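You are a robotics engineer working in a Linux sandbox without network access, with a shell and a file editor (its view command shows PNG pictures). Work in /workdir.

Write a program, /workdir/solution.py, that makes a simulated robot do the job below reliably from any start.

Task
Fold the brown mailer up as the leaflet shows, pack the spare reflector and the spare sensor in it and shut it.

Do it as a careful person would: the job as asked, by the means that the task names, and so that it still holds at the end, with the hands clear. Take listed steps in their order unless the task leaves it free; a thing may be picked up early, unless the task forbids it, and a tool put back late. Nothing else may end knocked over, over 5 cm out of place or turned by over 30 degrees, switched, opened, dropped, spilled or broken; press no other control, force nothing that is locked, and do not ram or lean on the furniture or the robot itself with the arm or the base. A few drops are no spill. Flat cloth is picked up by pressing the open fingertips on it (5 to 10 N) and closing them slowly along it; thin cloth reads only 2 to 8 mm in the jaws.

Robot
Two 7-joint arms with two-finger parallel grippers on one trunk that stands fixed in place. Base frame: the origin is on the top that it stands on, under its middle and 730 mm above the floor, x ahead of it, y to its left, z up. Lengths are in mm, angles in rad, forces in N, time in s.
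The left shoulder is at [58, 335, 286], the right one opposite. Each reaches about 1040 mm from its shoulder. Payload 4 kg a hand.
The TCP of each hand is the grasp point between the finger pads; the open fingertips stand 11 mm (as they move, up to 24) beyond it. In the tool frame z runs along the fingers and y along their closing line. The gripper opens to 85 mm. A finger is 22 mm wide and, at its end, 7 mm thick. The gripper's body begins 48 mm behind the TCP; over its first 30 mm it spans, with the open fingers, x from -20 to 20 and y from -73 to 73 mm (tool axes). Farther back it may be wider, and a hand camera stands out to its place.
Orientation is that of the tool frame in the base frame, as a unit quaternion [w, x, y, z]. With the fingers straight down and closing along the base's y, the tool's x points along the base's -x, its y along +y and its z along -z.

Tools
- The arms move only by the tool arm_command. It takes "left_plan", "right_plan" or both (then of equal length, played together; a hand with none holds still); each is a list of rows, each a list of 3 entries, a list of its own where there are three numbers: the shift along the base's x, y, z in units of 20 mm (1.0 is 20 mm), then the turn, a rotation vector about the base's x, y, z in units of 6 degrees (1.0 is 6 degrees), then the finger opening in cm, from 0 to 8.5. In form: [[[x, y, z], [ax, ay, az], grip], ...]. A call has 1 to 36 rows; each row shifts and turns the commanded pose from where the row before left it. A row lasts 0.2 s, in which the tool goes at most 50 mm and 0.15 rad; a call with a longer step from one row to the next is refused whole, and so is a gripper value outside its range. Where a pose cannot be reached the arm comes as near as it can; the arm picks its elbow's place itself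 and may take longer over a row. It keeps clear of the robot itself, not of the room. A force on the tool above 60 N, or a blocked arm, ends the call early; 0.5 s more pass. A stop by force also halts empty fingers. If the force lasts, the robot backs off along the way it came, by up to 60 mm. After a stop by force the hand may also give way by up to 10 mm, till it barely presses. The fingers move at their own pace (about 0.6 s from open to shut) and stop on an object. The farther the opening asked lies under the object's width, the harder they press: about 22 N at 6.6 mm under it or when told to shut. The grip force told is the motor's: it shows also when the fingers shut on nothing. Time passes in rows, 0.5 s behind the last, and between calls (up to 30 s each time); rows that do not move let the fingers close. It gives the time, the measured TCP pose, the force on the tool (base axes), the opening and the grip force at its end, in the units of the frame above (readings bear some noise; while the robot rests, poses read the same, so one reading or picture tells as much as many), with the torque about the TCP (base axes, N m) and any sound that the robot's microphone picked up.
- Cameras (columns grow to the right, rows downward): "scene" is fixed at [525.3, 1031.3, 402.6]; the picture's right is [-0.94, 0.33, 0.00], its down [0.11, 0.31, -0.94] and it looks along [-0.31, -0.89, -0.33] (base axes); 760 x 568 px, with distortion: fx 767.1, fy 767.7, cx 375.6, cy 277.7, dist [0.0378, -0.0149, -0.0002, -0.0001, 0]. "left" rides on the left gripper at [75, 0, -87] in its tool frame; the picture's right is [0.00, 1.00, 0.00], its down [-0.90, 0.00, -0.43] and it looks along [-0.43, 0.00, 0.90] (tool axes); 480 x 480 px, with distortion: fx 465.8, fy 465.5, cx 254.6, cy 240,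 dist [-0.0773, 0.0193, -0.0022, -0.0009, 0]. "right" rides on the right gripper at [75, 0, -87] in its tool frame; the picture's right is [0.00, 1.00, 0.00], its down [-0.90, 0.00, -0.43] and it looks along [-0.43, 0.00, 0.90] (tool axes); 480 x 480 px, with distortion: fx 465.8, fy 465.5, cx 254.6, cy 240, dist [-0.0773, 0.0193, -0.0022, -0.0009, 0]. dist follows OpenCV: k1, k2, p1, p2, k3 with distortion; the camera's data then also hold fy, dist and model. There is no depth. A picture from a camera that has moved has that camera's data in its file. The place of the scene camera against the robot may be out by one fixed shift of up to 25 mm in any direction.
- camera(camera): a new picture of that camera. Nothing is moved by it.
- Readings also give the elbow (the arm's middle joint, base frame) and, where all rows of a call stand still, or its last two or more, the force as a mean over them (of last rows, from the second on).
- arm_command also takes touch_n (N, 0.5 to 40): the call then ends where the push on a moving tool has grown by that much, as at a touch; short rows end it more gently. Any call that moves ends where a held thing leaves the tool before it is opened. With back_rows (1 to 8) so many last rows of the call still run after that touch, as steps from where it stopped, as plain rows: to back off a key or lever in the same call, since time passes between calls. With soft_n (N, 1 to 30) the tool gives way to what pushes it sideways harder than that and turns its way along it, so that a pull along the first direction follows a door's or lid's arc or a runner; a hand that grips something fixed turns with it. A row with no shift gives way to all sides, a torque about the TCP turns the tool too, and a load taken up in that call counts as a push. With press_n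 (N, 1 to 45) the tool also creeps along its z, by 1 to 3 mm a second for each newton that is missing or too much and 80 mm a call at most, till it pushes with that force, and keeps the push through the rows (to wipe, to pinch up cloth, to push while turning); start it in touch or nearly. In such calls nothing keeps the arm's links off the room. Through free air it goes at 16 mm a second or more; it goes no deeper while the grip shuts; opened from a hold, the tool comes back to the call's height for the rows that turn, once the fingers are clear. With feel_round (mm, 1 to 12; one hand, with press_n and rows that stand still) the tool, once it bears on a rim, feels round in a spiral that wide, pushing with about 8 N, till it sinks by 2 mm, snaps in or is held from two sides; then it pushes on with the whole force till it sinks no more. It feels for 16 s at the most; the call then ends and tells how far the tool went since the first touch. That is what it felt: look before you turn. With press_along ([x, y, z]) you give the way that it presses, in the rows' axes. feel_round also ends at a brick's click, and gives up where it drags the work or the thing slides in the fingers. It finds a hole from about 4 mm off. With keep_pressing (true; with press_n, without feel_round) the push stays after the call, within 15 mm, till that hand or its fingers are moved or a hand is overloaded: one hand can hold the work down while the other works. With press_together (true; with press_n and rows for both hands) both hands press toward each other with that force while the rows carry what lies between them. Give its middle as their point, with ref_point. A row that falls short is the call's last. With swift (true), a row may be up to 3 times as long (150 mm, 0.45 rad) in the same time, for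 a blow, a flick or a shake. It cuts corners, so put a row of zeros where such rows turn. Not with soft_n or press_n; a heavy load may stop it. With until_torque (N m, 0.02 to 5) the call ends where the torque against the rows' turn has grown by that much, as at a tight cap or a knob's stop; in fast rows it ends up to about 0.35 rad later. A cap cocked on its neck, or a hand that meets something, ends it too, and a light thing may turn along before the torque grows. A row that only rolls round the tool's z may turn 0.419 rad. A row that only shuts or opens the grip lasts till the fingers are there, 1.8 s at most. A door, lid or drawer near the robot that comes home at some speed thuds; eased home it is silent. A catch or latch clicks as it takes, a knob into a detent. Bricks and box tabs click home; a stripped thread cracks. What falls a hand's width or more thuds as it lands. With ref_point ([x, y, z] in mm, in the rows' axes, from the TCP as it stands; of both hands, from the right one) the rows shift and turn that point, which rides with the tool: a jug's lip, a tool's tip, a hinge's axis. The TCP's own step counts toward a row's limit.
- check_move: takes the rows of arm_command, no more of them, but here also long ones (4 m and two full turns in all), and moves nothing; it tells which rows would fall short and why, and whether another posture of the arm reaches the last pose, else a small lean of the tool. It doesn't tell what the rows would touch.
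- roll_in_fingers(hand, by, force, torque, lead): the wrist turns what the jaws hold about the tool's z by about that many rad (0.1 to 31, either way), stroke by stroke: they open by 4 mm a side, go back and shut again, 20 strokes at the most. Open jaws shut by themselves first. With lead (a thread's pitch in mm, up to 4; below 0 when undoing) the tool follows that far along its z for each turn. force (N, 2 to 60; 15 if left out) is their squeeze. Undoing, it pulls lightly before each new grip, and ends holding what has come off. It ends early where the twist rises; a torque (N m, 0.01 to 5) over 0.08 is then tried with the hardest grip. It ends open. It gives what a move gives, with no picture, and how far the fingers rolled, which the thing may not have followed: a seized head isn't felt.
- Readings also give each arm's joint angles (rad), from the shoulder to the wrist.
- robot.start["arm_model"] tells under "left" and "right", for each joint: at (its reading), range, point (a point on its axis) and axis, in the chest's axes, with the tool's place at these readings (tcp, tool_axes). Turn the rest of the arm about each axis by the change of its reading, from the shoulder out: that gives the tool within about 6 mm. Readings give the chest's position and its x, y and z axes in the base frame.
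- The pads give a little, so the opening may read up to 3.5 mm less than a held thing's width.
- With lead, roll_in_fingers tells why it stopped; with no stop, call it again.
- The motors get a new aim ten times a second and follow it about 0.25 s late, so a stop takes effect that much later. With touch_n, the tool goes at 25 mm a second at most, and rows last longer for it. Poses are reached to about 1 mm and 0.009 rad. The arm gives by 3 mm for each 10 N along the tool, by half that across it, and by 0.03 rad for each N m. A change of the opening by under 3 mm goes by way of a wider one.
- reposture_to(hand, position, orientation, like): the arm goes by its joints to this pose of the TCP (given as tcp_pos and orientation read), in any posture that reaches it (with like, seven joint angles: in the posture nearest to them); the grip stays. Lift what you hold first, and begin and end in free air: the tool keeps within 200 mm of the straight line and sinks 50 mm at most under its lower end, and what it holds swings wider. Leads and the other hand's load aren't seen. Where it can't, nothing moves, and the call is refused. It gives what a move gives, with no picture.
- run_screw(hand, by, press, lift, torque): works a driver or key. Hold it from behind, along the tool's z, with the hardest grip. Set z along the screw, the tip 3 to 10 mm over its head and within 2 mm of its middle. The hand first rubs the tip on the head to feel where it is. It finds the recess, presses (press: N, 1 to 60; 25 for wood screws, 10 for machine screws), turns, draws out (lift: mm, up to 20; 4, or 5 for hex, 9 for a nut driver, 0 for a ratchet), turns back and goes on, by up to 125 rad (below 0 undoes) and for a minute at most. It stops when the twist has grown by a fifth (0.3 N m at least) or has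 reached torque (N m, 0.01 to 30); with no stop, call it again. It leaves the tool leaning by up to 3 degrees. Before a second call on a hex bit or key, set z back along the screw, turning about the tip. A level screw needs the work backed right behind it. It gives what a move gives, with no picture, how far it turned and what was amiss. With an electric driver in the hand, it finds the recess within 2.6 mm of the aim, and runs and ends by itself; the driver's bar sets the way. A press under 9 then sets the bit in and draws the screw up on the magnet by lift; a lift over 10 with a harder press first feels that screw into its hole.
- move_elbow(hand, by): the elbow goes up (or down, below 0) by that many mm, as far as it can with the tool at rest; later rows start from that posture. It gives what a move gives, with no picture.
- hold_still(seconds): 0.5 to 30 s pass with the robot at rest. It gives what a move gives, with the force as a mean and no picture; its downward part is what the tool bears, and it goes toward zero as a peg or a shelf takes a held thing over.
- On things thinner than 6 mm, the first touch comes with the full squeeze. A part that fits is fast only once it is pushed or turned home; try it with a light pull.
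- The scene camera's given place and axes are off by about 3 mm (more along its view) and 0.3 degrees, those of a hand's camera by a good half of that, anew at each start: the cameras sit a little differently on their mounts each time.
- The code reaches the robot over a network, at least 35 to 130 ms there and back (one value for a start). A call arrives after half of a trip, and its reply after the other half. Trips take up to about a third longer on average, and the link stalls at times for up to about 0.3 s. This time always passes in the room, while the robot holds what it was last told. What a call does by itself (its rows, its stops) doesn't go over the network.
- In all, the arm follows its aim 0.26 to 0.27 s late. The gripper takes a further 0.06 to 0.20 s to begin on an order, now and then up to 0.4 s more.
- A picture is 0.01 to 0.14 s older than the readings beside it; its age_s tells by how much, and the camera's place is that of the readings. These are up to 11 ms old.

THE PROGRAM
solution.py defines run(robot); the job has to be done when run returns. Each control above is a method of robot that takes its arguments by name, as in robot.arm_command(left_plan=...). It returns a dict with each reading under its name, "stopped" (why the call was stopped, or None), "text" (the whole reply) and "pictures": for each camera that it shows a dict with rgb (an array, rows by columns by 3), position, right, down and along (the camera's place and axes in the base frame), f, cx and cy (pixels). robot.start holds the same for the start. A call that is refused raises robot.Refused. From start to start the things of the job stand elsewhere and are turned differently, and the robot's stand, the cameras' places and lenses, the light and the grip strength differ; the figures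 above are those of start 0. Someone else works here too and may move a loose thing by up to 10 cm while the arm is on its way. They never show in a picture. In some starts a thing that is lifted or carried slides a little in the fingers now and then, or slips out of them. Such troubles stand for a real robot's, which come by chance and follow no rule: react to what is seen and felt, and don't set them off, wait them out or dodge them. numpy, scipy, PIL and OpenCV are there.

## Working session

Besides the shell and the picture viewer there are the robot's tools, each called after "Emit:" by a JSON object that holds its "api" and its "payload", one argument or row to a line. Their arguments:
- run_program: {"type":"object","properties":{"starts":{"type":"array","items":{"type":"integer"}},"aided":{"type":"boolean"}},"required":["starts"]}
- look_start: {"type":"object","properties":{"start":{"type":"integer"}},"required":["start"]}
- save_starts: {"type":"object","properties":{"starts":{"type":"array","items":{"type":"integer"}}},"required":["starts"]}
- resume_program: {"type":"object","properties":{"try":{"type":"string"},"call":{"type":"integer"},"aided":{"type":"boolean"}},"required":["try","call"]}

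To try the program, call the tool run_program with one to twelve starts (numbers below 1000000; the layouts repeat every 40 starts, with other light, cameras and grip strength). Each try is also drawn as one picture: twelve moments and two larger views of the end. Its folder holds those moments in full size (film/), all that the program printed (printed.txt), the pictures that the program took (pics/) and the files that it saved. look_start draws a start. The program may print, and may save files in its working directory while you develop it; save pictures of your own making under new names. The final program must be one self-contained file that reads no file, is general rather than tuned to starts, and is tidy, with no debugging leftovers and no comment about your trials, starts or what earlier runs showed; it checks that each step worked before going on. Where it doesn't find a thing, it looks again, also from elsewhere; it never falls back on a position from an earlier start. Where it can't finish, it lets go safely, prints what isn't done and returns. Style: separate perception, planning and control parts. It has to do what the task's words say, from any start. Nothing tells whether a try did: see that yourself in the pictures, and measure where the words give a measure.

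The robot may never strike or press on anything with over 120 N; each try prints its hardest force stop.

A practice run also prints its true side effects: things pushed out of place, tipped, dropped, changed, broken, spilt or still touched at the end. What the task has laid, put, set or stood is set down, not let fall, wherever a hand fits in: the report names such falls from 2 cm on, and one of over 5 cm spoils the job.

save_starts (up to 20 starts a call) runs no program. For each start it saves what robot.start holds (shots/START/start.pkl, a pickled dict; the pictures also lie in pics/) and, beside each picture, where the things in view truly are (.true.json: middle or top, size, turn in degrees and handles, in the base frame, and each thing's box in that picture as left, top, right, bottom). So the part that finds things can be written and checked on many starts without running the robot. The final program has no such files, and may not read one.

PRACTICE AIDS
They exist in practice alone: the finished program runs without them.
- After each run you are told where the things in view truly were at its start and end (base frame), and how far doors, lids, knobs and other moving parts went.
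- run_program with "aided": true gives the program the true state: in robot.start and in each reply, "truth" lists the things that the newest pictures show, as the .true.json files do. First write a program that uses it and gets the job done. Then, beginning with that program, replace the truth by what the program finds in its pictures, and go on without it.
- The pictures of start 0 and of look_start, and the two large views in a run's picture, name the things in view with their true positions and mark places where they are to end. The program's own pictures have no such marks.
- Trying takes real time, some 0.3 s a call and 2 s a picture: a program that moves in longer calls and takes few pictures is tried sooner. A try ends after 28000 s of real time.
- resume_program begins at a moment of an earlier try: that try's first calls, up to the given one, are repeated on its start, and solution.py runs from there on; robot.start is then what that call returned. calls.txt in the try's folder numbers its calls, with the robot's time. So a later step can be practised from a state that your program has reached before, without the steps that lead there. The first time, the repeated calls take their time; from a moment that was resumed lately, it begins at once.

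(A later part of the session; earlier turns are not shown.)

```bash
cd /workdir; ls; ls dev runs; cat dev/base.py; cat dev/p3.py
```

```text
dev
pics
runs
shots
solution.py
start0
tab.py
dev:
base.py
cam.py
model.py
p1.py
p2.py
p3.py
p4.py
top.py

runs:
002_start1
004_start9
005_start15
006_start14
007_start14
008_start14
009_start14
010_start14
011_start14
012_start14
013_start14
014_start14
import numpy as np, cv2, pickle
from scipy.spatial.transform import Rotation as Rot
np.set_printoptions(precision=1, suppress=True, linewidth=200)
A=np.array; rad=np.radians
EZ=A([0,0,1.])
def unit(v):
    v=np.asarray(v,float); return v/np.linalg.norm(v)
def q2R(q): return Rot.from_quat([q[1],q[2],q[3],q[0]]).as_matrix()
def R2q(R):
    q=Rot.from_matrix(R).as_quat(); return [float(q[3]),float(q[0]),float(q[1]),float(q[2])]
def rv(v): return Rot.from_rotvec(v).as_matrix()
def lg(R): return Rot.from_matrix(R).as_rotvec()
def frame(z,x):
    z=unit(z); x=np.asarray(x,float); x=unit(x-z*(x@z)); return np.column_stack([x,np.cross(z,x),z])
def campose(pos,target,up):
    al=unit(np.array(target,float)-pos); up=np.array(up,float); dn=-unit(up-al*(up@al))
    x=-0.902*dn-0.432*al; z=-0.432*dn+0.902*al
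    R=frame(z,x); return np.array(pos,float)-R@[75,0,-87],R
def tipz(w): return 11+np.sqrt(57.5**2-(w/2-5.5)**2)-44
SH={'front wall':'F','back wall':'B','lid':'Lid','tuck flap':'T','left front ear':'lfe','right front ear':'rfe','left back ear':'lbe','right back ear':'rbe','left outer wall':'lO','left wall top':'lT','left inner wall':'lI','right outer wall':'rO','right wall top':'rT','right inner wall':'rI','left lid wing':'lW','right lid wing':'rW'}
class Bot:
    def __init__(s,robot):
        s.r=robot; s.last=robot.start; s.T={}
        s.g={h:float(np.clip(robot.start[h+'_opening'],0,85)) for h in('left','right')}
        s.c={h:s.pose(h) for h in('left','right')}
        s.note(robot.start)
    def note(s,r):
        s.seen=[t['name'] for t in r.get('truth',[])]
        for t in r.get('truth',[]): s.T[t['name']]=t
    def pose(s,h): return np.array(s.last[h+'_tcp_pos']),q2R(s.last[h+'_orientation'])
    def F(s,h): return A(s.last[h+'_contact_force'])
    def box(s):
        t=s.T['brown mailer']; O=A(t['centre']); O[2]=0
        y=rad(t['yaw'])
        return O,rv([0,0,y])
    def state(s):
        t=s.T['brown mailer']
        return f"box {t['centre']} {t['yaw']} t{t['tilt']} "+' '.join(f"{v}={s.T['brown mailer '+k]['now']:.0f}" for k,v in SH.items() if 'brown mailer '+k in s.seen and abs(s.T['brown mailer '+k]['now'])>0.5)
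    def shot(s,c='scene'):
        r=s.r.camera(camera=c); s.note(r); return r['pictures'][c]
    def move(s,v=45,w=0.14,tag='',quiet=False,**kw):
        """left=/right= lists of (p,R,g)"""
        W={h:kw.pop(h) for h in('left','right') if h in kw}
        N=max(len(x) for x in W.values()); rows={h:[] for h in W}
        for i in range(N):
            seg={}
            for h,L in W.items():
                p,R,g=L[min(i,len(L)-1)]; p0,R0=s.c[h]
                p=p0 if p is None else A(p,float); R=R0 if R is None else R; g=s.g[h] if g is None else g
                seg[h]=(p-p0,lg(R@R0.T),g); s.c[h]=(p,R); s.g[h]=g
            n=int(max(1,max(max(np.ceil(np.linalg.norm(d)/v),np.ceil(np.linalg.norm(t)/w)) for d,t,g in seg.values())))
            for h,(d,t,g) in seg.items(): rows[h]+=[[list(d/n/20),list(np.degrees(t)/n/6),g/10]]*n
        n=len(next(iter(rows.values())))
        for i in range(0,n,36):
            s.last=s.r.arm_command(**{h+'_plan':rows[h][i:i+36] for h in W},**kw); s.note(s.last)
            if s.last['stopped']: break
        if not quiet or s.last['stopped']:
            o=tag
            for h in W:
                p,R=s.pose(h); o+=f" {h[0]} p{p} e{p-s.c[h][0]} {np.degrees(np.linalg.norm(lg(R@s.c[h][1].T))):.1f} F{s.F(h)} g{s.last[h+'_opening']}/{s.last[h+'_finger_force']}"
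            print(o,'|',s.state() if 'brown mailer' in s.T else '',s.last['stopped'] or '',*[l[:200] for l in s.last['text'].split('\n') if 'reach' in l or 'sound' in l or 'heard' in l])
        if s.last['stopped'] or 'press_n' in kw or 'soft_n' in kw or 'out of reach' in s.last['text']:
            for h in W: s.c[h]=s.pose(h)
        return s.last
    def go(s,h,p=None,R=None,g=None,**kw): return s.move(**{h:[(p,R,g)]},**kw)
def run(robot):
    b=Bot(robot); b.g['left']=0; b.shot(); O,M=b.box(); U,V=M[:,0],M[:,1]
    P=lambda u,v,z: O+M@[u,v,z]
    R=rv(U*rad(25))@frame(-EZ,-V); t=R[:,2]*12
    def G(a,d=42,h=30):
        a=rad(a); return P(106,66.5+h*np.cos(a)-d*np.sin(a),1.5+h*np.sin(a)+d*np.cos(a))-t
    b.go('left',G(0)-R[:,2]*55,R,35,quiet=True)
    b.go('left',G(0),v=15)
    b.go('left',g=0)
    for a in (10,20,30,45,60,75,90):
        b.go('left',G(a),v=6,tag=str(a))
        if a in (30,60,90): b.shot(); print(b.state())
    b.shot('left')
```

```bash
cd /workdir; cat dev/model.py; cat dev/cam.py; cat tab.py; python tab.py
```

```text
import numpy as np, cv2, pickle
from base import *
def mir(pts): return [(-a,b) for a,b in pts][::-1]
# panels in the flat blank frame: name:(parent,pivot,axis,outline)
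PAN={'base':(None,None,None,[(-108,-66.5),(108,-66.5),(108,66.5),(-108,66.5)]),
 'F':('base',(0,-66.5),(-1,0),[(-105.5,-129.5),(105.5,-129.5),(105.5,-66.5),(-105.5,-66.5)]),
 'B':('base',(0,66.5),(1,0),[(-105.5,66.5),(105.5,66.5),(105.5,129.5),(-105.5,129.5)]),
 'Lid':('B',(0,129.5),(1,0),[(-97.5,129.5),(97.5,129.5),(97.5,259.5),(-97.5,259.5)]),
 'T':('Lid',(0,259.5),(1,0),[(-92.5,259.5),(92.5,259.5),(92.5,298),(87,310),(75,315.5),(-75,315.5),(-87,310),(-92.5,298)])}
for s,n in ((1,'r'),(-1,'l')):
    m=lambda p:[(s*a,b) for a,b in p][::s]
    ear=[(104.5,69.5),(163,69.5),(167,73.5),(167,111.5),(142,125),(104.5,127.5)]
    PAN[n+'be']=('B',(s*104.5,0),(0,-s),m(ear))
    PAN[n+'fe']=('F',(s*104.5,0),(0,-s),m([(a,-b) for a,b in ear][::-1]))
    PAN[n+'O']=('base',(s*108,0),(0,-s),m([(108,-66.5),(114,-68),(171,-68),(171,68),(114,68),(108,66.5)]))
    PAN[n+'T']=(n+'O',(s*171,0),(0,-s),m([(171,-64),(178,-64),(178,64),(171,64)]))
    PAN[n+'I']=(n+'T',(s*178,0),(0,-s),m([(178,-64),(239,-61),(239,61),(178,64)]))
    PAN[n+'W']=('Lid',(s*96.5,0),(0,-s),m([(96.5,131),(104,132.5),(116,138.5),(126,148.5),(138,165.5),(151,186),(151,233),(96.5,252.5)]))
def panels(ang):
    T={}
    for n,(par,pv,ax,o) in PAN.items():
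        if par is None: T[n]=(np.eye(3),np.zeros(3)); continue
        Rp,tp=T[par]; R=rv(A([*ax,0])*rad(ang.get(n,0))); c=A([*pv,1.5])
        T[n]=(Rp@R,tp+Rp@(c-R@c))
    return T
def boxpts(lo,hi,st):
    g=[np.linspace(a,b,max(2,int((b-a)/st)+1)) for a,b in zip(lo,hi)]
    P=np.stack(np.meshgrid(*g,indexing='ij'),-1).reshape(-1,3)
    return P[((P==lo)|(P==hi)).any(1)]
_hc={}
def hand(w):
    w=round(w)
    if w in _hc: return _hc[w]
    t=tipz(w); parts={'pad':[],'fing':[],'link':[]}
    for s in(1,-1):
        S=A([1,s,1])
        parts['pad'].append(boxpts(A([-11,w/2,t-37.5]),A([11,w/2+7,t]),2.5)*S)
        parts['fing'].append(boxpts(A([-8,w/2+7,t-42]),A([8,w/2+13,t-6.5]),2.5)*S)
        a=w/85
        for (y0,z0,y1,z1,r,hx) in ((w/2+7,t-44,13,-81,6,19.5),(w/2+25,t-50,56+12*np.sqrt(a),-64-21*a,6,13),(w/2+7,t-44,w/2+25,t-50,5,8),(56+12*np.sqrt(a),-64-21*a,30,-87,7,10)):
            for k in np.linspace(0,1,14):
                h=hx if (hx<15 or k>0.3) else 13.5
                for an in np.arange(0,6.28,0.8):
                    for x in np.linspace(-h,h,7): parts['link'].append(A([[x,s*(y0+k*(y1-y0)+r*np.cos(an)),z0+k*(z1-z0)+r*np.sin(an)]]))
    parts={k:np.vstack(v) for k,v in parts.items()}
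    an=np.arange(0,6.28,0.2)
    cyl=lambda r,z0,z1:np.vstack([np.stack([r*np.cos(an),r*np.sin(an),z+0*an],-1) for z in np.arange(z0,z1,-6.)])
    parts['body']=np.vstack([boxpts(A([-15,-22,-100.]),A([15,22,-48.]),5),boxpts(A([-20,-42,-100.]),A([20,42,-75.]),5),cyl(38,-100,-240),cyl(46,-240,-350),boxpts(A([-56,-16,-118.]),A([-30,16,-82.]),5)])
    parts['cam']=np.vstack([boxpts(A([66,-15,-114.]),A([98,15,-81.]),5),boxpts(A([38,-5,-124.]),A([70,5,-106.]),5),boxpts(A([37,-50,-168.]),A([80,50,-137.]),6)])
    _hc[w]=parts; return parts
def polydist(o,Q):
    o=A(o,float); d=np.full(len(Q),1e9); ins=np.ones(len(Q),bool)
    for a,b in zip(o,np.roll(o,-1,0)):
        e=b-a; t=np.clip((Q-a)@e/(e@e),0,1); d=np.minimum(d,np.linalg.norm(Q-a-t[:,None]*e,axis=1))
        ins&=(e[0]*(Q[:,1]-a[1])-e[1]*(Q[:,0]-a[0]))>=0
    return np.where(ins,0,d)
def clear(p,R,w,ang,lim=6,skip=()):
    """p,R in box frame -> list of near (part,panel,dist)"""
    out=[]; T=panels(ang)
    for k,H in hand(w).items():
        W=H@R.T+p
        if W[:,2].min()<lim and (k,'table') not in skip: out.append((k,'table',round(W[:,2].min(),1)))
        for n,(Rp,tp) in T.items():
            if (k,n) in skip: continue
            L=(W-tp)@Rp; m=abs(L[:,2]-1.5)<lim+1.5
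            if not m.any(): continue
            L=L[m]; d=np.hypot(polydist(PAN[n][3],L[:,:2]),L[:,2]-1.5).min()-1.5
            if d<lim: out.append((k,n,round(d,1)))
    return [(a,b,float(c)) for a,b,c in out]
from scipy.spatial import cKDTree
def handhand(a,b):
    f=lambda p,R,w:np.vstack(list(hand(w).values()))[::3]@R.T+p
    return cKDTree(f(*a)).query(f(*b))[0].min()
AM=pickle.load(open('/workdir/shots/0/start.pkl','rb'))['arm_model']
CH=A([0,0,285.9])
def fk(h,q):
    m=AM[h]; R=np.eye(3); t=np.zeros(3); ax=[]; pt=[]
    for a,c,d in zip(A(m['axis']),A(m['point']),A(q)-m['at']):
        ax.append(R@a); pt.append(R@c+t+CH); Q=rv(unit(a)*d); t=t+R@(c-Q@c); R=R@Q
    return R@m['tcp']+t+CH,R@A(m['tool_axes']),A(ax),A(pt)
def ik(h,p,R,q,it=40):
    q=A(q,float); lo,hi=A(AM[h]['range']).T
    for i in range(it):
        p0,R0,ax,pt=fk(h,q); e=np.r_[(p-p0)/300,lg(R@R0.T)]
        if np.linalg.norm(e)<1e-4: break
        J=np.vstack([np.cross(ax,p0-pt).T/300,ax.T]); W=np.ones(7)
        for k in range(2):
            dq=W*((J*W).T@np.linalg.solve((J*W)@(J*W).T+1e-4*np.eye(6),e*min(1,0.3/np.linalg.norm(e))))
            W[((q+dq>hi)&(dq>0))|((q+dq<lo)&(dq<0))]=1e-3
        q=np.clip(q+dq,lo,hi)
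    return q,np.linalg.norm(e)*300
def wrist(h,p,R): return np.linalg.norm(p-309.5*R[:,2]-[60,330 if h=='left' else -330,286])
def draw(ang,hands,views=((1,-1,.8),(0,-1,.05),(1,0,.05),(0,-.01,1)),s=1.1,c=(0,20,100),size=480):
    ims=[]; T=panels(ang)
    for d in views:
        d=unit(d); r=unit(np.cross(EZ,d)); u=np.cross(d,r); im=np.full((size,size,3),255,np.uint8)
        pr=lambda P:np.stack([size/2+s*(P-c)@r,size/2-s*(P-c)@u],-1).astype(np.int32)
        L=[(n,np.c_[A(PAN[n][3]),np.full(len(PAN[n][3]),1.5)]@R.T+t) for n,(R,t) in T.items()]
        for n,P in sorted(L,key=lambda x:x[1].mean(0)@d): cv2.fillPoly(im,[pr(P)],(150,200,230))
        for n,P in L: cv2.polylines(im,[pr(P)],True,(0,60,120))
        for (p,R,w),col in zip(hands,((200,0,0),(0,130,0),(0,0,200),(150,0,150))*3):
            q=pr(np.vstack(list(hand(w).values()))@R.T+p); q=q[((q>=0)&(q<size)).all(1)]; im[q[:,1],q[:,0]]=col
        ims.append(im)
    return np.hstack(ims)
import numpy as np, cv2
def project(c,P):
    d=np.asarray(P,float)-c['position']
    z=d@c['along']; x=d@c['right']/z; y=d@c['down']/z
    k=c.get('dist',[0]*5); r2=x*x+y*y; s=1+k[0]*r2+k[1]*r2**2+k[4]*r2**3
    xd=x*s+2*k[2]*x*y+k[3]*(r2+2*x*x); yd=y*s+k[2]*(r2+2*y*y)+2*k[3]*x*y
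    return np.stack([c['f']*xd+c['cx'],c.get('fy',c['f'])*yd+c['cy']],-1)
import json,pickle,numpy as np
for s in range(40):
    T={}
    for c in ('scene','left','right'):
        for t in json.load(open(f'shots/{s}/pics/000_{c}.true.json'))['things']: T[t['name']]=t
    st=pickle.load(open(f'shots/{s}/start.pkl','rb'))
    def f(n):
        t=T.get(n)
        return f"{t['centre']} {t['size']} {t['yaw']}" if t else None
    print(s,f('brown mailer'),'|',f('spare reflector'),'|',f('spare sensor'), [n for n in T if 'mailer' not in n and 'spare' not in n])
    print('     ',st['pictures']['scene']['position'],st['left_tcp_pos'],st['right_tcp_pos'],st['arm_model']['left']['point'][0],st['arm_model']['right']['point'][0],st['chest position'])
0 [258.0, 75.0, 2.0] [216.0, 133.0, 3.0] 58.0 | [244.0, 467.0, 9.0] [82.0, 52.0, 18.0] -116.0 | [95.0, -134.0, 11.0] [82.0, 42.0, 21.0] -32.0 []
      [ 525.3 1031.3  402.6] [460.7, 594.8, 271.5] [374.5, 34.9, 281.1] [60.0, 330.0, -128.3] [60.0, -330.0, -128.3] [0.1, -0.2, 285.9]
1 [258.0, -129.0, 2.0] [216.0, 133.0, 3.0] 106.0 | [48.0, 200.0, 9.0] [82.0, 52.0, 18.0] -154.0 | [272.0, -446.0, 11.0] [82.0, 42.0, 21.0] -43.0 ['dustpan', 'lid']
      [761.9 595.6 368.9] [541.9, -39.4, 310.2] [459.7, -553.3, 298.1] [60.0, 330.0, -128.3] [60.0, -330.0, -128.3] [0.0, 0.1, 285.8]
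2 [209.0, -46.0, 2.0] [216.0, 133.0, 3.0] 68.0 | [187.0, 277.0, 9.0] [82.0, 52.0, 18.0] -41.0 | [290.0, -343.0, 11.0] [82.0, 42.0, 21.0] -157.0 []
      [ 557.4   16.2 1029.2] [445.6, 113.2, 277.5] [436.6, -323.8, 295.2] [60.0, 330.0, -128.3] [60.0, -330.0, -128.3] [0.1, -0.1, 285.9]
3 [177.0, 94.0, 2.0] [216.0, 133.0, 3.0] -115.0 | [163.0, -202.0, 9.0] [82.0, 52.0, 18.0] -124.0 | [313.0, 363.0, 11.0] [82.0, 42.0, 21.0] -155.0 ['leaflet']
      [-530.8 -660.6  778.6] [467.3, 418.6, 235.7] [375.5, 25.9, 253.1] [60.0, 330.0, -128.3] [60.0, -330.0, -128.3] [0.1, -0.1, 285.7]
4 [202.0, 122.0, 2.0] [216.0, 133.0, 3.0] 54.0 | [192.0, 409.0, 9.0] [82.0, 52.0, 18.0] 178.0 | [98.0, -193.0, 11.0] [82.0, 42.0, 21.0] -145.0 []
      [ 716.1 -591.3  705.8] [475.8, 515.3, 331.5] [374.0, 40.9, 251.7] [60.0, 330.0, -128.3] [60.0, -330.0, -128.3] [-0.1, 0.1, 285.8]
5 [275.0, -140.0, 2.0] [216.0, 133.0, 3.0] 80.0 | [343.0, 246.0, 9.0] [82.0, 52.0, 18.0] 114.0 | [260.0, -510.0, 11.0] [82.0, 42.0, 21.0] 31.0 ['lid', 'penetrating oil can', 'dustpan', 'leaflet']
      [858.7 927.5 535.1] [542.1, -38.9, 283.0] [97.8, -802.6, 289.0] [60.0, 330.0, -128.3] [60.0, -330.0, -128.3] [-0.0, 0.1, 285.9]
6 [254.0, 68.0, 2.0] [216.0, 133.0, 3.0] 56.0 | [290.0, 352.0, 9.0] [82.0, 52.0, 18.0] -95.0 | [150.0, -247.0, 11.0] [82.0, 42.0, 21.0] -73.0 []
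      [528.6 597.6 829.8] [508.6, 367.0, 314.4] [372.3, -53.8, 320.2] [60.0, 330.0, -128.3] [60.0, -330.0, -128.3] [0.1, -0.1, 285.9]
7 [280.0, 50.0, 2.0] [216.0, 133.0, 3.0] 72.0 | [181.0, 340.0, 9.0] [82.0, 52.0, 18.0] -16.0 | [208.0, -265.0, 11.0] [82.0, 42.0, 21.0] -126.0 []
      [ 681.7  191.  1356.3] [466.6, 278.9, 305.1] [438.0, -139.8, 289.9] [60.0, 330.0, -128.3] [60.0, -330.0, -128.3] [-0.0, 0.0, 285.9]
8 [229.0, -67.0, 2.0] [216.0, 133.0, 3.0] 81.0 | [305.0, 293.0, 9.0] [82.0, 52.0, 18.0] 6.0 | [151.0, -409.0, 11.0] [82.0, 42.0, 21.0] -141.0 ['lid', 'penetrating oil can', 'dustpan', 'leaflet']
      [1466.4 1398.  1231.7] [367.9, 78.4, 327.7] [237.0, -627.5, 250.5] [60.0, 330.0, -128.3] [60.0, -330.0, -128.3] [0.1, 0.1, 285.6]
9 [130.0, -121.0, 2.0] [216.0, 133.0, 3.0] -91.0 | [82.0, -558.0, 9.0] [82.0, 52.0, 18.0] 98.0 | [257.0, 226.0, 11.0] [82.0, 42.0, 21.0] 43.0 ['leaflet', 'rusty roller', 'roller cradle']
      [-99.4 -23.4 776.7] [543.3, -15.5, 306.0] [62.5, -677.0, 319.4] [60.0, 330.0, -128.3] [60.0, -330.0, -128.3] [0.1, -0.2, 285.8]
10 [227.0, -67.0, 2.0] [216.0, 133.0, 3.0] 85.0 | [82.0, 166.0, 9.0] [82.0, 52.0, 18.0] 148.0 | [171.0, -426.0, 11.0] [82.0, 42.0, 21.0] 168.0 ['lid']
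      [ 480.5 -125.5 1425.2] [537.7, -81.0, 317.8] [435.0, -493.1, 250.8] [60.0, 330.0, -128.3] [60.0, -330.0, -128.3] [-0.1, 0.1, 285.9]
11 [219.0, -35.0, 2.0] [216.0, 133.0, 3.0] 91.0 | [278.0, 355.0, 9.0] [82.0, 52.0, 18.0] 46.0 | [183.0, -407.0, 11.0] [82.0, 42.0, 21.0] 97.0 []
      [-87.1  -1.2 782.3] [444.0, 119.9, 315.7] [455.4, -296.5, 303.2] [60.0, 330.0, -128.3] [60.0, -330.0, -128.3] [-0.0, 0.0, 285.8]
12 [229.0, -113.0, 2.0] [216.0, 133.0, 3.0] 77.0 | [176.0, 210.0, 9.0] [82.0, 52.0, 18.0] 5.0 | [216.0, -619.0, 11.0] [82.0, 42.0, 21.0] -33.0 ['lid', 'leaflet']
      [-96.2 -26.6 779.5] [372.9, -50.8, 277.5] [166.3, -662.2, 279.5] [60.0, 330.0, -128.3] [60.0, -330.0, -128.3] [-0.0, -0.0, 285.9]
13 [170.0, 22.0, 2.0] [216.0, 133.0, 3.0] 84.0 | [248.0, 326.0, 9.0] [82.0, 52.0, 18.0] -58.0 | [293.0, -332.0, 11.0] [82.0, 42.0, 21.0] 169.0 []
      [-91.5  -0.8 779.1] [423.8, 178.4, 320.4] [441.9, -127.2, 253.5] [60.0, 330.0, -128.3] [60.0, -330.0, -128.3] [-0.0, 0.0, 285.9]
14 [279.0, 33.0, 2.0] [216.0, 133.0, 3.0] 102.0 | [207.0, 354.0, 9.0] [82.0, 52.0, 18.0] 82.0 | [159.0, -261.0, 11.0] [82.0, 42.0, 21.0] 146.0 []
      [ 789.  -644.8  642. ] [411.1, 205.9, 283.3] [450.1, -93.6, 270.8] [60.0, 330.0, -128.3] [60.0, -330.0, -128.3] [-0.1, 0.1, 285.9]
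15 [315.0, 8.0, 2.0] [216.0, 133.0, 3.0] 88.0 | [196.0, 401.0, 9.0] [82.0, 52.0, 18.0] 70.0 | [166.0, -242.0, 11.0] [82.0, 42.0, 21.0] 0.0 []
      [-95.5   7.8 776.7] [415.8, 196.4, 336.2] [444.6, -117.6, 321.2] [60.0, 330.0, -128.3] [60.0, -330.0, -128.3] [0.1, -0.1, 285.8]
16 [250.0, -128.0, 2.0] [216.0, 133.0, 3.0] 81.0 | [148.0, 209.0, 9.0] [82.0, 52.0, 18.0] -46.0 | [297.0, -478.0, 11.0] [82.0, 42.0, 21.0] -171.0 []
      [ 807.4 -819.2  644.9] [372.6, -52.8, 232.7] [353.4, -534.8, 341.7] [60.0, 330.0, -128.3] [60.0, -330.0, -128.3] [-0.0, -0.1, 285.9]
17 [240.0, 227.0, 2.0] [216.0, 133.0, 3.0] 111.0 | [316.0, 578.0, 9.0] [82.0, 52.0, 18.0] 54.0 | [75.0, -145.0, 11.0] [82.0, 42.0, 21.0] 36.0 ['rusty roller', 'roller cradle']
      [ 770.6 1038.9 1210.4] [211.0, 780.8, 287.3] [376.3, 9.8, 264.2] [60.0, 330.0, -128.3] [60.0, -330.0, -128.3] [-0.1, 0.0, 285.7]
18 [211.0, -67.0, 2.0] [216.0, 133.0, 3.0] 115.0 | [198.0, 237.0, 9.0] [82.0, 52.0, 18.0] 70.0 | None []
      [ 528.8 -134.9 1435.6] [543.3, 10.5, 286.4] [457.3, -387.1, 258.0] [60.0, 330.0, -128.3] [60.0, -330.0, -128.3] [0.1, -0.1, 285.6]
19 [209.0, -44.0, 2.0] [216.0, 133.0, 3.0] 65.0 | [186.0, 266.0, 9.0] [82.0, 52.0, 18.0] -73.0 | [289.0, -433.0, 11.0] [82.0, 42.0, 21.0] -125.0 []
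      [-9.510e+01 -1.000e-01  7.767e+02] [457.7, 44.8, 265.0] [435.2, -325.9, 284.0] [60.0, 330.0, -128.3] [60.0, -330.0, -128.3] [-0.1, -0.1, 285.9]
20 [222.0, -104.0, 2.0] [216.0, 133.0, 3.0] 62.0 | [242.0, 184.0, 9.0] [82.0, 52.0, 18.0] -63.0 | [252.0, -596.0, 11.0] [82.0, 42.0, 21.0] -68.0 ['lid', 'penetrating oil can', 'dustpan', 'leaflet']
      [ 502.1 -287.9 1135.7] [537.4, -79.9, 315.3] [69.4, -805.4, 269.7] [60.0, 330.0, -128.3] [60.0, -330.0, -128.3] [-0.0, 0.2, 285.7]
21 [280.0, -102.0, 2.0] [216.0, 133.0, 3.0] 62.0 | [260.0, 182.0, 9.0] [82.0, 52.0, 18.0] -165.0 | [208.0, -485.0, 11.0] [82.0, 42.0, 21.0] -14.0 ['lid']
      [-76.1 -19.4 794.7] [543.4, 1.9, 302.5] [522.4, -541.7, 233.0] [60.0, 330.0, -128.3] [60.0, -330.0, -128.3] [-0.0, 0.1, 285.8]
22 [184.0, -117.0, 2.0] [216.0, 133.0, 3.0] 103.0 | [245.0, 187.0, 9.0] [82.0, 52.0, 18.0] 39.0 | [-7.0, -519.0, 11.0] [82.0, 42.0, 21.0] 66.0 []
      [698.4 391.6 704. ] [451.5, -85.9, 257.4] [397.0, -501.3, 291.7] [60.0, 330.0, -128.3] [60.0, -330.0, -128.3] [0.2, 0.0, 285.8]
23 [198.0, 89.0, 2.0] [216.0, 133.0, 3.0] 58.0 | [164.0, 402.0, 9.0] [82.0, 52.0, 18.0] 45.0 | [44.0, -241.0, 11.0] [82.0, 42.0, 21.0] 2.0 []
      [ 957.1 1027.2  365.1] [438.8, 448.2, 288.2] [371.4, 60.0, 310.2] [60.0, 330.0, -128.3] [60.0, -330.0, -128.3] [-0.1, 0.0, 285.7]
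24 [214.0, -132.0, 2.0] [216.0, 133.0, 3.0] 75.0 | [268.0, 199.0, 9.0] [82.0, 52.0, 18.0] 180.0 | [243.0, -549.0, 11.0] [82.0, 42.0, 21.0] 109.0 []
      [ 616.9 -926.5  677.1] [369.1, -72.6, 341.4] [398.0, -547.3, 290.2] [60.0, 330.0, -128.3] [60.0, -330.0, -128.3] [0.1, -0.0, 285.9]
25 [233.0, -36.0, 2.0] [216.0, 133.0, 3.0] 79.0 | [166.0, 251.0, 9.0] [82.0, 52.0, 18.0] 72.0 | [233.0, -366.0, 11.0] [82.0, 42.0, 21.0] 72.0 []
      [589.6 606.6 702.4] [538.3, 73.8, 334.1] [441.7, -316.8, 242.6] [60.0, 330.0, -128.3] [60.0, -330.0, -128.3] [0.0, 0.1, 285.9]
26 [212.0, -104.0, 2.0] [216.0, 133.0, 3.0] 65.0 | [192.0, 256.0, 9.0] [82.0, 52.0, 18.0] -45.0 | [255.0, -574.0, 11.0] [82.0, 42.0, 21.0] 165.0 ['lid', 'penetrating oil can']
      [ 495.2  -54.3 1115.6] [376.1, -11.5, 268.2] [69.7, -805.6, 241.8] [60.0, 330.0, -128.3] [60.0, -330.0, -128.3] [-0.1, -0.2, 286.1]
27 [229.0, -114.0, 2.0] [216.0, 133.0, 3.0] 54.0 | [276.0, 234.0, 9.0] [82.0, 52.0, 18.0] 114.0 | [235.0, -492.0, 11.0] [82.0, 42.0, 21.0] -118.0 []
      [642.5 492.5 740.8] [542.8, -26.8, 295.3] [379.1, -499.4, 320.0] [60.0, 330.0, -128.3] [60.0, -330.0, -128.3] [-0.2, 0.1, 285.8]
28 [265.0, 1.0, 2.0] [216.0, 133.0, 3.0] 74.0 | [208.0, 393.0, 9.0] [82.0, 52.0, 18.0] 162.0 | [223.0, -421.0, 11.0] [82.0, 42.0, 21.0] 151.0 []
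      [-83.9   1.1 785. ] [427.6, 169.3, 254.5] [484.8, -245.9, 241.1] [60.0, 330.0, -128.3] [60.0, -330.0, -128.3] [-0.1, 0.1, 285.8]
29 [216.0, 4.0, 2.0] [216.0, 133.0, 3.0] 61.0 | [256.0, 285.0, 9.0] [82.0, 52.0, 18.0] -178.0 | [238.0, -290.0, 11.0] [82.0, 42.0, 21.0] -83.0 []
      [ 437.3  -16.7 1078.9] [402.7, 222.1, 316.0] [437.0, -143.2, 263.2] [60.0, 330.0, -128.3] [60.0, -330.0, -128.3] [0.0, -0.0, 285.7]
30 [259.0, -49.0, 2.0] [216.0, 133.0, 3.0] 75.0 | [266.0, 305.0, 9.0] [82.0, 52.0, 18.0] -40.0 | [179.0, -399.0, 11.0] [82.0, 42.0, 21.0] 53.0 []
      [-98.8 -21.9 776.6] [448.5, 101.4, 263.3] [499.2, -287.0, 263.1] [60.0, 330.0, -128.3] [60.0, -330.0, -128.3] [-0.1, -0.1, 285.7]
31 [236.0, -22.0, 2.0] [216.0, 133.0, 3.0] 84.0 | [197.0, 371.0, 9.0] [82.0, 52.0, 18.0] 123.0 | [184.0, -342.0, 11.0] [82.0, 42.0, 21.0] 25.0 []
      [-83.5  12.6 786.3] [430.5, 161.2, 287.8] [470.4, -272.0, 337.4] [60.0, 330.0, -128.3] [60.0, -330.0, -128.3] [0.1, 0.1, 285.9]
32 [252.0, -150.0, 2.0] [216.0, 133.0, 3.0] 55.0 | [57.0, 186.0, 9.0] [82.0, 52.0, 18.0] 77.0 | [202.0, -436.0, 11.0] [82.0, 42.0, 21.0] 60.0 []
      [ 382.4 -961.3  711.7] [374.2, -39.6, 260.6] [431.6, -616.5, 311.9] [60.0, 330.0, -128.3] [60.0, -330.0, -128.3] [-0.2, 0.1, 286.0]
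33 [256.0, 28.0, 2.0] [216.0, 133.0, 3.0] 56.0 | [269.0, 371.0, 9.0] [82.0, 52.0, 18.0] 109.0 | [191.0, -397.0, 11.0] [82.0, 42.0, 21.0] -174.0 []
      [-77.5 -21.4 793.7] [425.0, 175.3, 260.3] [505.1, -200.6, 232.9] [60.0, 330.0, -128.3] [60.0, -330.0, -128.3] [0.0, 0.1, 286.0]
34 [204.0, -77.0, 2.0] [216.0, 133.0, 3.0] 92.0 | [26.0, 144.0, 9.0] [82.0, 52.0, 18.0] 63.0 | [209.0, -450.0, 11.0] [82.0, 42.0, 21.0] -130.0 []
      [ 467.7 -174.4 1363. ] [372.1, -56.9, 341.0] [406.6, -477.2, 321.5] [60.0, 330.0, -128.3] [60.0, -330.0, -128.3] [-0.1, -0.0, 285.6]
35 [304.0, -39.0, 2.0] [216.0, 133.0, 3.0] 75.0 | [206.0, 277.0, 9.0] [82.0, 52.0, 18.0] -20.0 | [365.0, -398.0, 11.0] [82.0, 42.0, 21.0] -124.0 []
      [759.5 328.  905.6] [438.4, 138.5, 268.2] [479.4, -255.7, 256.2] [60.0, 330.0, -128.3] [60.0, -330.0, -128.3] [-0.1, -0.0, 285.8]
36 [190.0, -77.0, 2.0] [216.0, 133.0, 3.0] 55.0 | [262.0, 237.0, 9.0] [82.0, 52.0, 18.0] 94.0 | [291.0, -421.0, 11.0] [82.0, 42.0, 21.0] -122.0 []
      [-101.2  -27.7  776.7] [455.8, 59.8, 239.9] [428.8, -402.8, 339.6] [60.0, 330.0, -128.3] [60.0, -330.0, -128.3] [-0.2, 0.0, 286.0]
37 [225.0, -83.0, 2.0] [216.0, 133.0, 3.0] 67.0 | [260.0, 292.0, 9.0] [82.0, 52.0, 18.0] 49.0 | [186.0, -427.0, 11.0] [82.0, 42.0, 21.0] 166.0 []
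      [-93.8 -12.4 778.4] [375.9, 17.6, 260.4] [455.8, -449.6, 239.2] [60.0, 330.0, -128.3] [60.0, -330.0, -128.3] [0.0, 0.1, 285.6]
38 [156.0, -20.0, 2.0] [216.0, 133.0, 3.0] 76.0 | [180.0, 308.0, 9.0] [82.0, 52.0, 18.0] 159.0 | [262.0, -374.0, 11.0] [82.0, 42.0, 21.0] 111.0 []
      [ 398.3 -118.5 1109.9] [439.3, 135.4, 268.9] [471.5, -270.6, 272.8] [60.0, 330.0, -128.3] [60.0, -330.0, -128.3] [0.1, 0.2, 285.7]
39 [163.0, -11.0, 2.0] [216.0, 133.0, 3.0] 69.0 | [198.0, 362.0, 9.0] [82.0, 52.0, 18.0] -126.0 | [226.0, -341.0, 11.0] [82.0, 42.0, 21.0] 69.0 []
      [ 440.5 -111.6 1097.1] [433.8, 152.9, 328.5] [485.5, -243.7, 235.4] [60.0, 330.0, -128.3] [60.0, -330.0, -128.3] [-0.1, -0.1, 285.8]
```

View /workdir/start0/pics/000_scene.png

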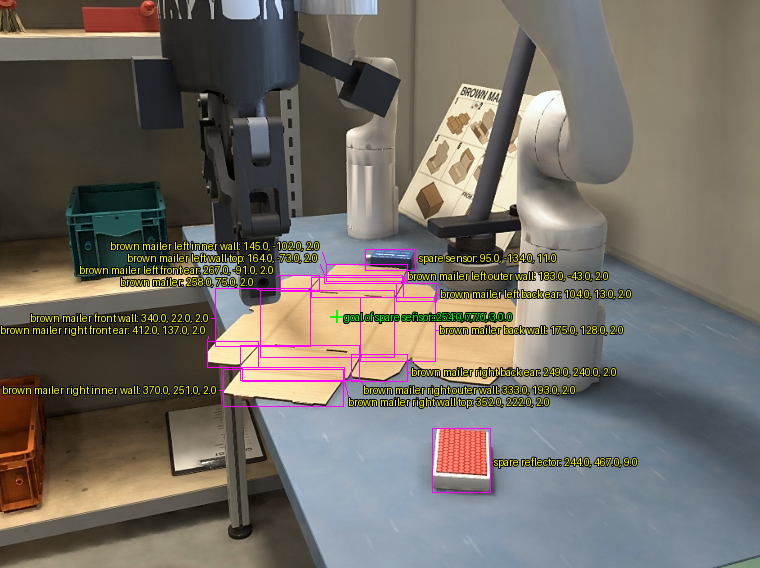

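```bash
cd /workdir; ls runs/014_start14 runs/014_start14/film runs/014_start14/pics pics | head -80; cat runs/014_start14/printed.txt; cat runs/013_start14/calls.txt | head -100; cat shots/14/pics/000_scene.true.json | head -c 5000
```

```text
pics:
a.png
b.png
mont0.png
mont12.png
mont24.png
mont36.png

runs/014_start14:
calls.txt
film
film.png
pics
printed.txt
solution.py

runs/014_start14/film:
00_83s.png
01_89s.png
02_94s.png
03_99s.png
04_105s.png
05_110s.png
06_110s.png
07_116s.png
08_117s.png
09_120s.png
10_122s.png
11_122s.png

runs/014_start14/pics:
101_scene.json
101_scene.png
102_scene.json
102_scene.png
110_scene.json
110_scene.png
113_scene.json
113_scene.png
116_scene.json
116_scene.png
117_left.json
117_left.png
 l p[158.5 114.5  53.5] e[-0.6  0.8 -0.9] 0.1 F[ 0.3 -1.1  0.3] g34.6/0.0 | box [272.0, 31.0, 2.0] 103.0 t0 F=87 lfe=-32 rfe=-32 rbe=84 
 l p[158.9 113.4  53.6] e[-0.2 -0.3 -0.8] 0.3 F[ 1.6 -2.4  0. ] g3.0/23.8 | box [273.0, 31.0, 2.0] 103.0 t0 F=87 lfe=-32 rfe=-32 rbe=90 
10 l p[163.7 116.   58.5] e[-2.9  0.5 -0.4] 0.8 F[-3.1  0.1 -0.9] g3.0/24.0 | box [276.0, 32.0, 4.0] 102.0 t1 F=87 lfe=-32 rfe=-32 rbe=89 lO=1 
20 l p[172.  119.2  61.8] e[-2.8  1.8 -0.3] 1.4 F[-3.4  0.6 -0.3] g3.6/24.0 | box [282.0, 33.0, 6.0] 100.0 t2 F=87 B=1 lfe=-32 rfe=-32 rbe=89 lO=1 
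30 l p[178.7 121.6  63.4] e[-4.7  2.3 -0.3] 1.7 F[-5.3  2.7 -0.1] g3.6/24.1 | box [287.0, 34.0, 7.0] 99.0 t2 F=87 B=1 lfe=-32 rfe=-32 rbe=88 lO=1 
box [287.0, 34.0, 7.0] 99.0 t2 B=1 lfe=-32 rfe=-32 rbe=88 lO=1
45 l p[191.3 126.   61.8] e[-5.3  3.6 -1.5] 2.1 F[-5.8  5.  -0.2] g4.2/25.3 | box [296.0, 34.0, 6.0] 98.0 t2 B=1 lfe=-32 rfe=-32 rbe=88 lO=1 
60 l p[203.9 130.1  57.9] e[-5.2  4.8 -1.5] 2.4 F[-6.5  6.2  0. ] g5.6/26.5 | box [305.0, 34.0, 3.0] 95.0 t1 B=2 lfe=-32 rfe=-32 rbe=89 lO=1 
box [305.0, 34.0, 3.0] 95.0 t1 B=2 lfe=-32 rfe=-32 rbe=89 lO=1
75 l p[212.1 132.4  54.5] e[-8.2  4.6  2.3] 2.4 F[-10.7   4.7  10.4] g6.2/27.1 | box [311.0, 33.0, 2.0] 94.0 t0 B=2 lfe=-32 rfe=-32 rbe=89 
90 l p[218.4 133.9  51.6] e[-10.8   4.    9.2] 2.8 F[-14.    5.8  28.9] g6.3/28.3 | box [316.0, 32.0, 2.0] 93.0 t0 lfe=-32 rfe=-32 rbe=88 
box [316.0, 32.0, 2.0] 93.0 t0 lfe=-32 rfe=-32 rbe=88
1 2.8 s arm_command
2 4.1 s arm_command
3 6.3 s arm_command
4 7.1 s arm_command
5 8.6 s arm_command
6 10.4 s arm_command
7 11.4 s arm_command
8 12.4 s arm_command
9 13.6 s arm_command
10 15.1 s arm_command
11 16.5 s arm_command
12 18.1 s arm_command
13 19.1 s arm_command
14 19.2 s camera
15 20.2 s arm_command
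16 21.6 s arm_command
17 22.9 s arm_command
18 23.9 s arm_command
19 24.7 s arm_command
20 26.9 s arm_command
21 31.5 s arm_command
22 32.9 s arm_command
23 34.4 s arm_command
24 35.6 s arm_command
25 36.6 s arm_command
26 37.6 s arm_command
27 38.6 s arm_command
28 40.8 s arm_command
29 45.5 s arm_command
30 46.9 s arm_command
31 48.3 s arm_command
32 49.5 s arm_command
33 50.5 s arm_command
34 51.5 s arm_command
35 52.5 s arm_command
36 54.0 s arm_command
37 56.2 s arm_command
38 60.8 s arm_command
39 60.5 s camera
40 60.6 s camera
41 61.6 s arm_command
42 63.6 s arm_command
43 64.6 s arm_command
44 66.2 s arm_command
45 67.4 s arm_command
46 72.6 s arm_command
47 74.0 s arm_command
48 75.4 s arm_command
49 76.4 s arm_command
50 77.5 s arm_command
51 78.5 s arm_command
52 79.4 s arm_command
53 80.2 s arm_command
54 81.1 s arm_command
55 81.9 s arm_command
56 82.7 s arm_command
57 82.8 s camera
58 85.8 s arm_command
59 85.9 s camera
60 87.1 s arm_command
61 89.2 s arm_command
62 90.3 s arm_command
63 91.8 s arm_command
64 93.4 s arm_command
65 94.4 s arm_command
66 95.4 s arm_command
67 96.6 s arm_command
68 98.0 s arm_command
69 99.5 s arm_command
70 100.5 s arm_command
71 101.5 s arm_command
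72 102.5 s arm_command
73 103.5 s arm_command
74 104.6 s arm_command
75 105.4 s arm_command
76 106.2 s arm_command
77 108.2 s arm_command
78 109.7 s arm_command
79 109.8 s camera
{"time_s": 0.0, "things": [{"name": "brown mailer", "centre": [279.0, 33.0, 2.0], "size": [216.0, 133.0, 3.0], "yaw": 102.0, "tilt": 0, "foot_top_z": [0.0, 3.0], "box": [395, 270, 523, 362]}, {"name": "spare reflector", "centre": [207.0, 354.0, 9.0], "size": [82.0, 52.0, 18.0], "yaw": 82.0, "tilt": 0, "foot_top_z": [0.0, 18.0], "box": [514, 216, 556, 243]}, {"name": "brown mailer inside", "top": [275.0, 32.0, 3.0], "size": [172.0, 106.0], "yaw": 102.0}, {"name": "spare sensor", "centre": [159.0, -261.0, 11.0], "size": [82.0, 42.0, 21.0], "yaw": 146.0, "tilt": 0, "foot_top_z": [0.0, 21.0], "box": [268, 332, 296, 375]}, {"name": "brown mailer left front ear", "centre": [401.0, -79.0, 2.0], "handles": [[402.0, -104.0, 2.0]], "moves": "turns", "axis": [-0.98, -0.2, 0.0], "pivot": [397.0, -49.0, 2.0], "now": -0.0, "shut_open": [90.0, 0.0], "box": [450, 360, 502, 396]}, {"name": "brown mailer right front ear", "centre": [346.0, 185.0, 2.0], "handles": [[337.0, 208.0, 2.0]], "moves": "turns", "axis": [0.98, 0.2, 0.0], "pivot": [354.0, 156.0, 2.0], "now": -0.0, "shut_open": [90.0, 0.0], "box": [524, 279, 561, 306]}, {"name": "brown mailer left wall top", "centre": [315.0, -138.0, 2.0], "moves": "turns", "axis": [-0.98, -0.2, 0.0], "pivot": [314.0, -134.0, 2.0], "now": 0.0, "shut_open": [90.0, 0.0], "box": [372, 350, 443, 386]}, {"name": "brown mailer left outer wall", "centre": [307.0, -104.0, 2.0], "moves": "turns", "axis": [-0.98, -0.2, 0.0], "pivot": [301.0, -73.0, 2.0], "now": 0.0, "shut_open": [90.0, 0.0], "box": [372, 329, 465, 386]}, {"name": "brown mailer left inner wall", "centre": [321.0, -172.0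, 2.0], "handles": [[326.0, -194.0, 2.0]], "moves": "turns", "axis": [-0.98, -0.2, 0.0], "pivot": [315.0, -141.0, 2.0], "now": 0.0, "shut_open": [90.0, 0.0], "box": [350, 353, 442, 412]}, {"name": "brown mailer front wall", "centre": [375.0, 53.0, 2.0], "moves": "turns", "axis": [0.2, -0.98, 0.0], "pivot": [344.0, 47.0, 2.0], "now": 0.0, "shut_open": [90.0, 0.0], "box": [467, 295, 556, 377]}, {"name": "brown mailer right outer wall", "centre": [251.0, 170.0, 2.0], "moves": "turns", "axis": [0.98, 0.2, 0.0], "pivot": [257.0, 139.0, 2.0], "now": 0.0, "shut_open": [90.0, 0.0], "box": [458, 255, 538, 294]}, {"name": "brown mailer right wall top", "centre": [244.0, 204.0, 2.0], "moves": "turns", "axis": [0.98, 0.2, 0.0], "pivot": [244.0, 201.0, 2.0], "now": 0.0, "shut_open": [90.0, 0.0], "box": [474, 254, 537, 277]}, {"name": "brown mailer right inner wall", "centre": [237.0, 238.0, 2.0], "handles": [[232.0, 261.0, 2.0]], "moves": "turns", "axis": [0.98, 0.2, 0.0], "pivot": [243.0, 208.0, 2.0], "now": 0.0, "shut_open": [90.0, 0.0], "box": [476, 242, 547, 275]}, {"name": "brown mailer left back ear", "centre": [212.0, -118.0, 2.0], "handles": [[221.0, -142.0, 2.0]], "moves": "turns", "axis": [-0.98, -0.2, 0.0], "pivot": [204.0, -90.0, 2.0], "now": 0.0, "shut_open": [90.0, 0.0], "box": [352, 315, 394, 348]}, {"name": "brown mailer right back ear", "centre": [157.0, 146.0, 2.0], "handles": [[156.0, 171.0, 2.0]], "moves": "turns", "axis": [0.98, 0.2, 0.0], "pivot": [161.0, 116.0, 2.0], "now": 0.0, "shut_open": [90.0, 0.0], "box": [429, 249, 469, 270]}, {"name": "brown mailer back wall", "centre": [183.0, 13.0, 2.0], "moves": "turns", "axis": [-0.2, 0.98, 0.0], "pivot": [214.0, 20.0, 2.0], "now": -0.0, "shut_open": [90.0, 0.0], "box": [365, 260, 456, 328]}]}
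```

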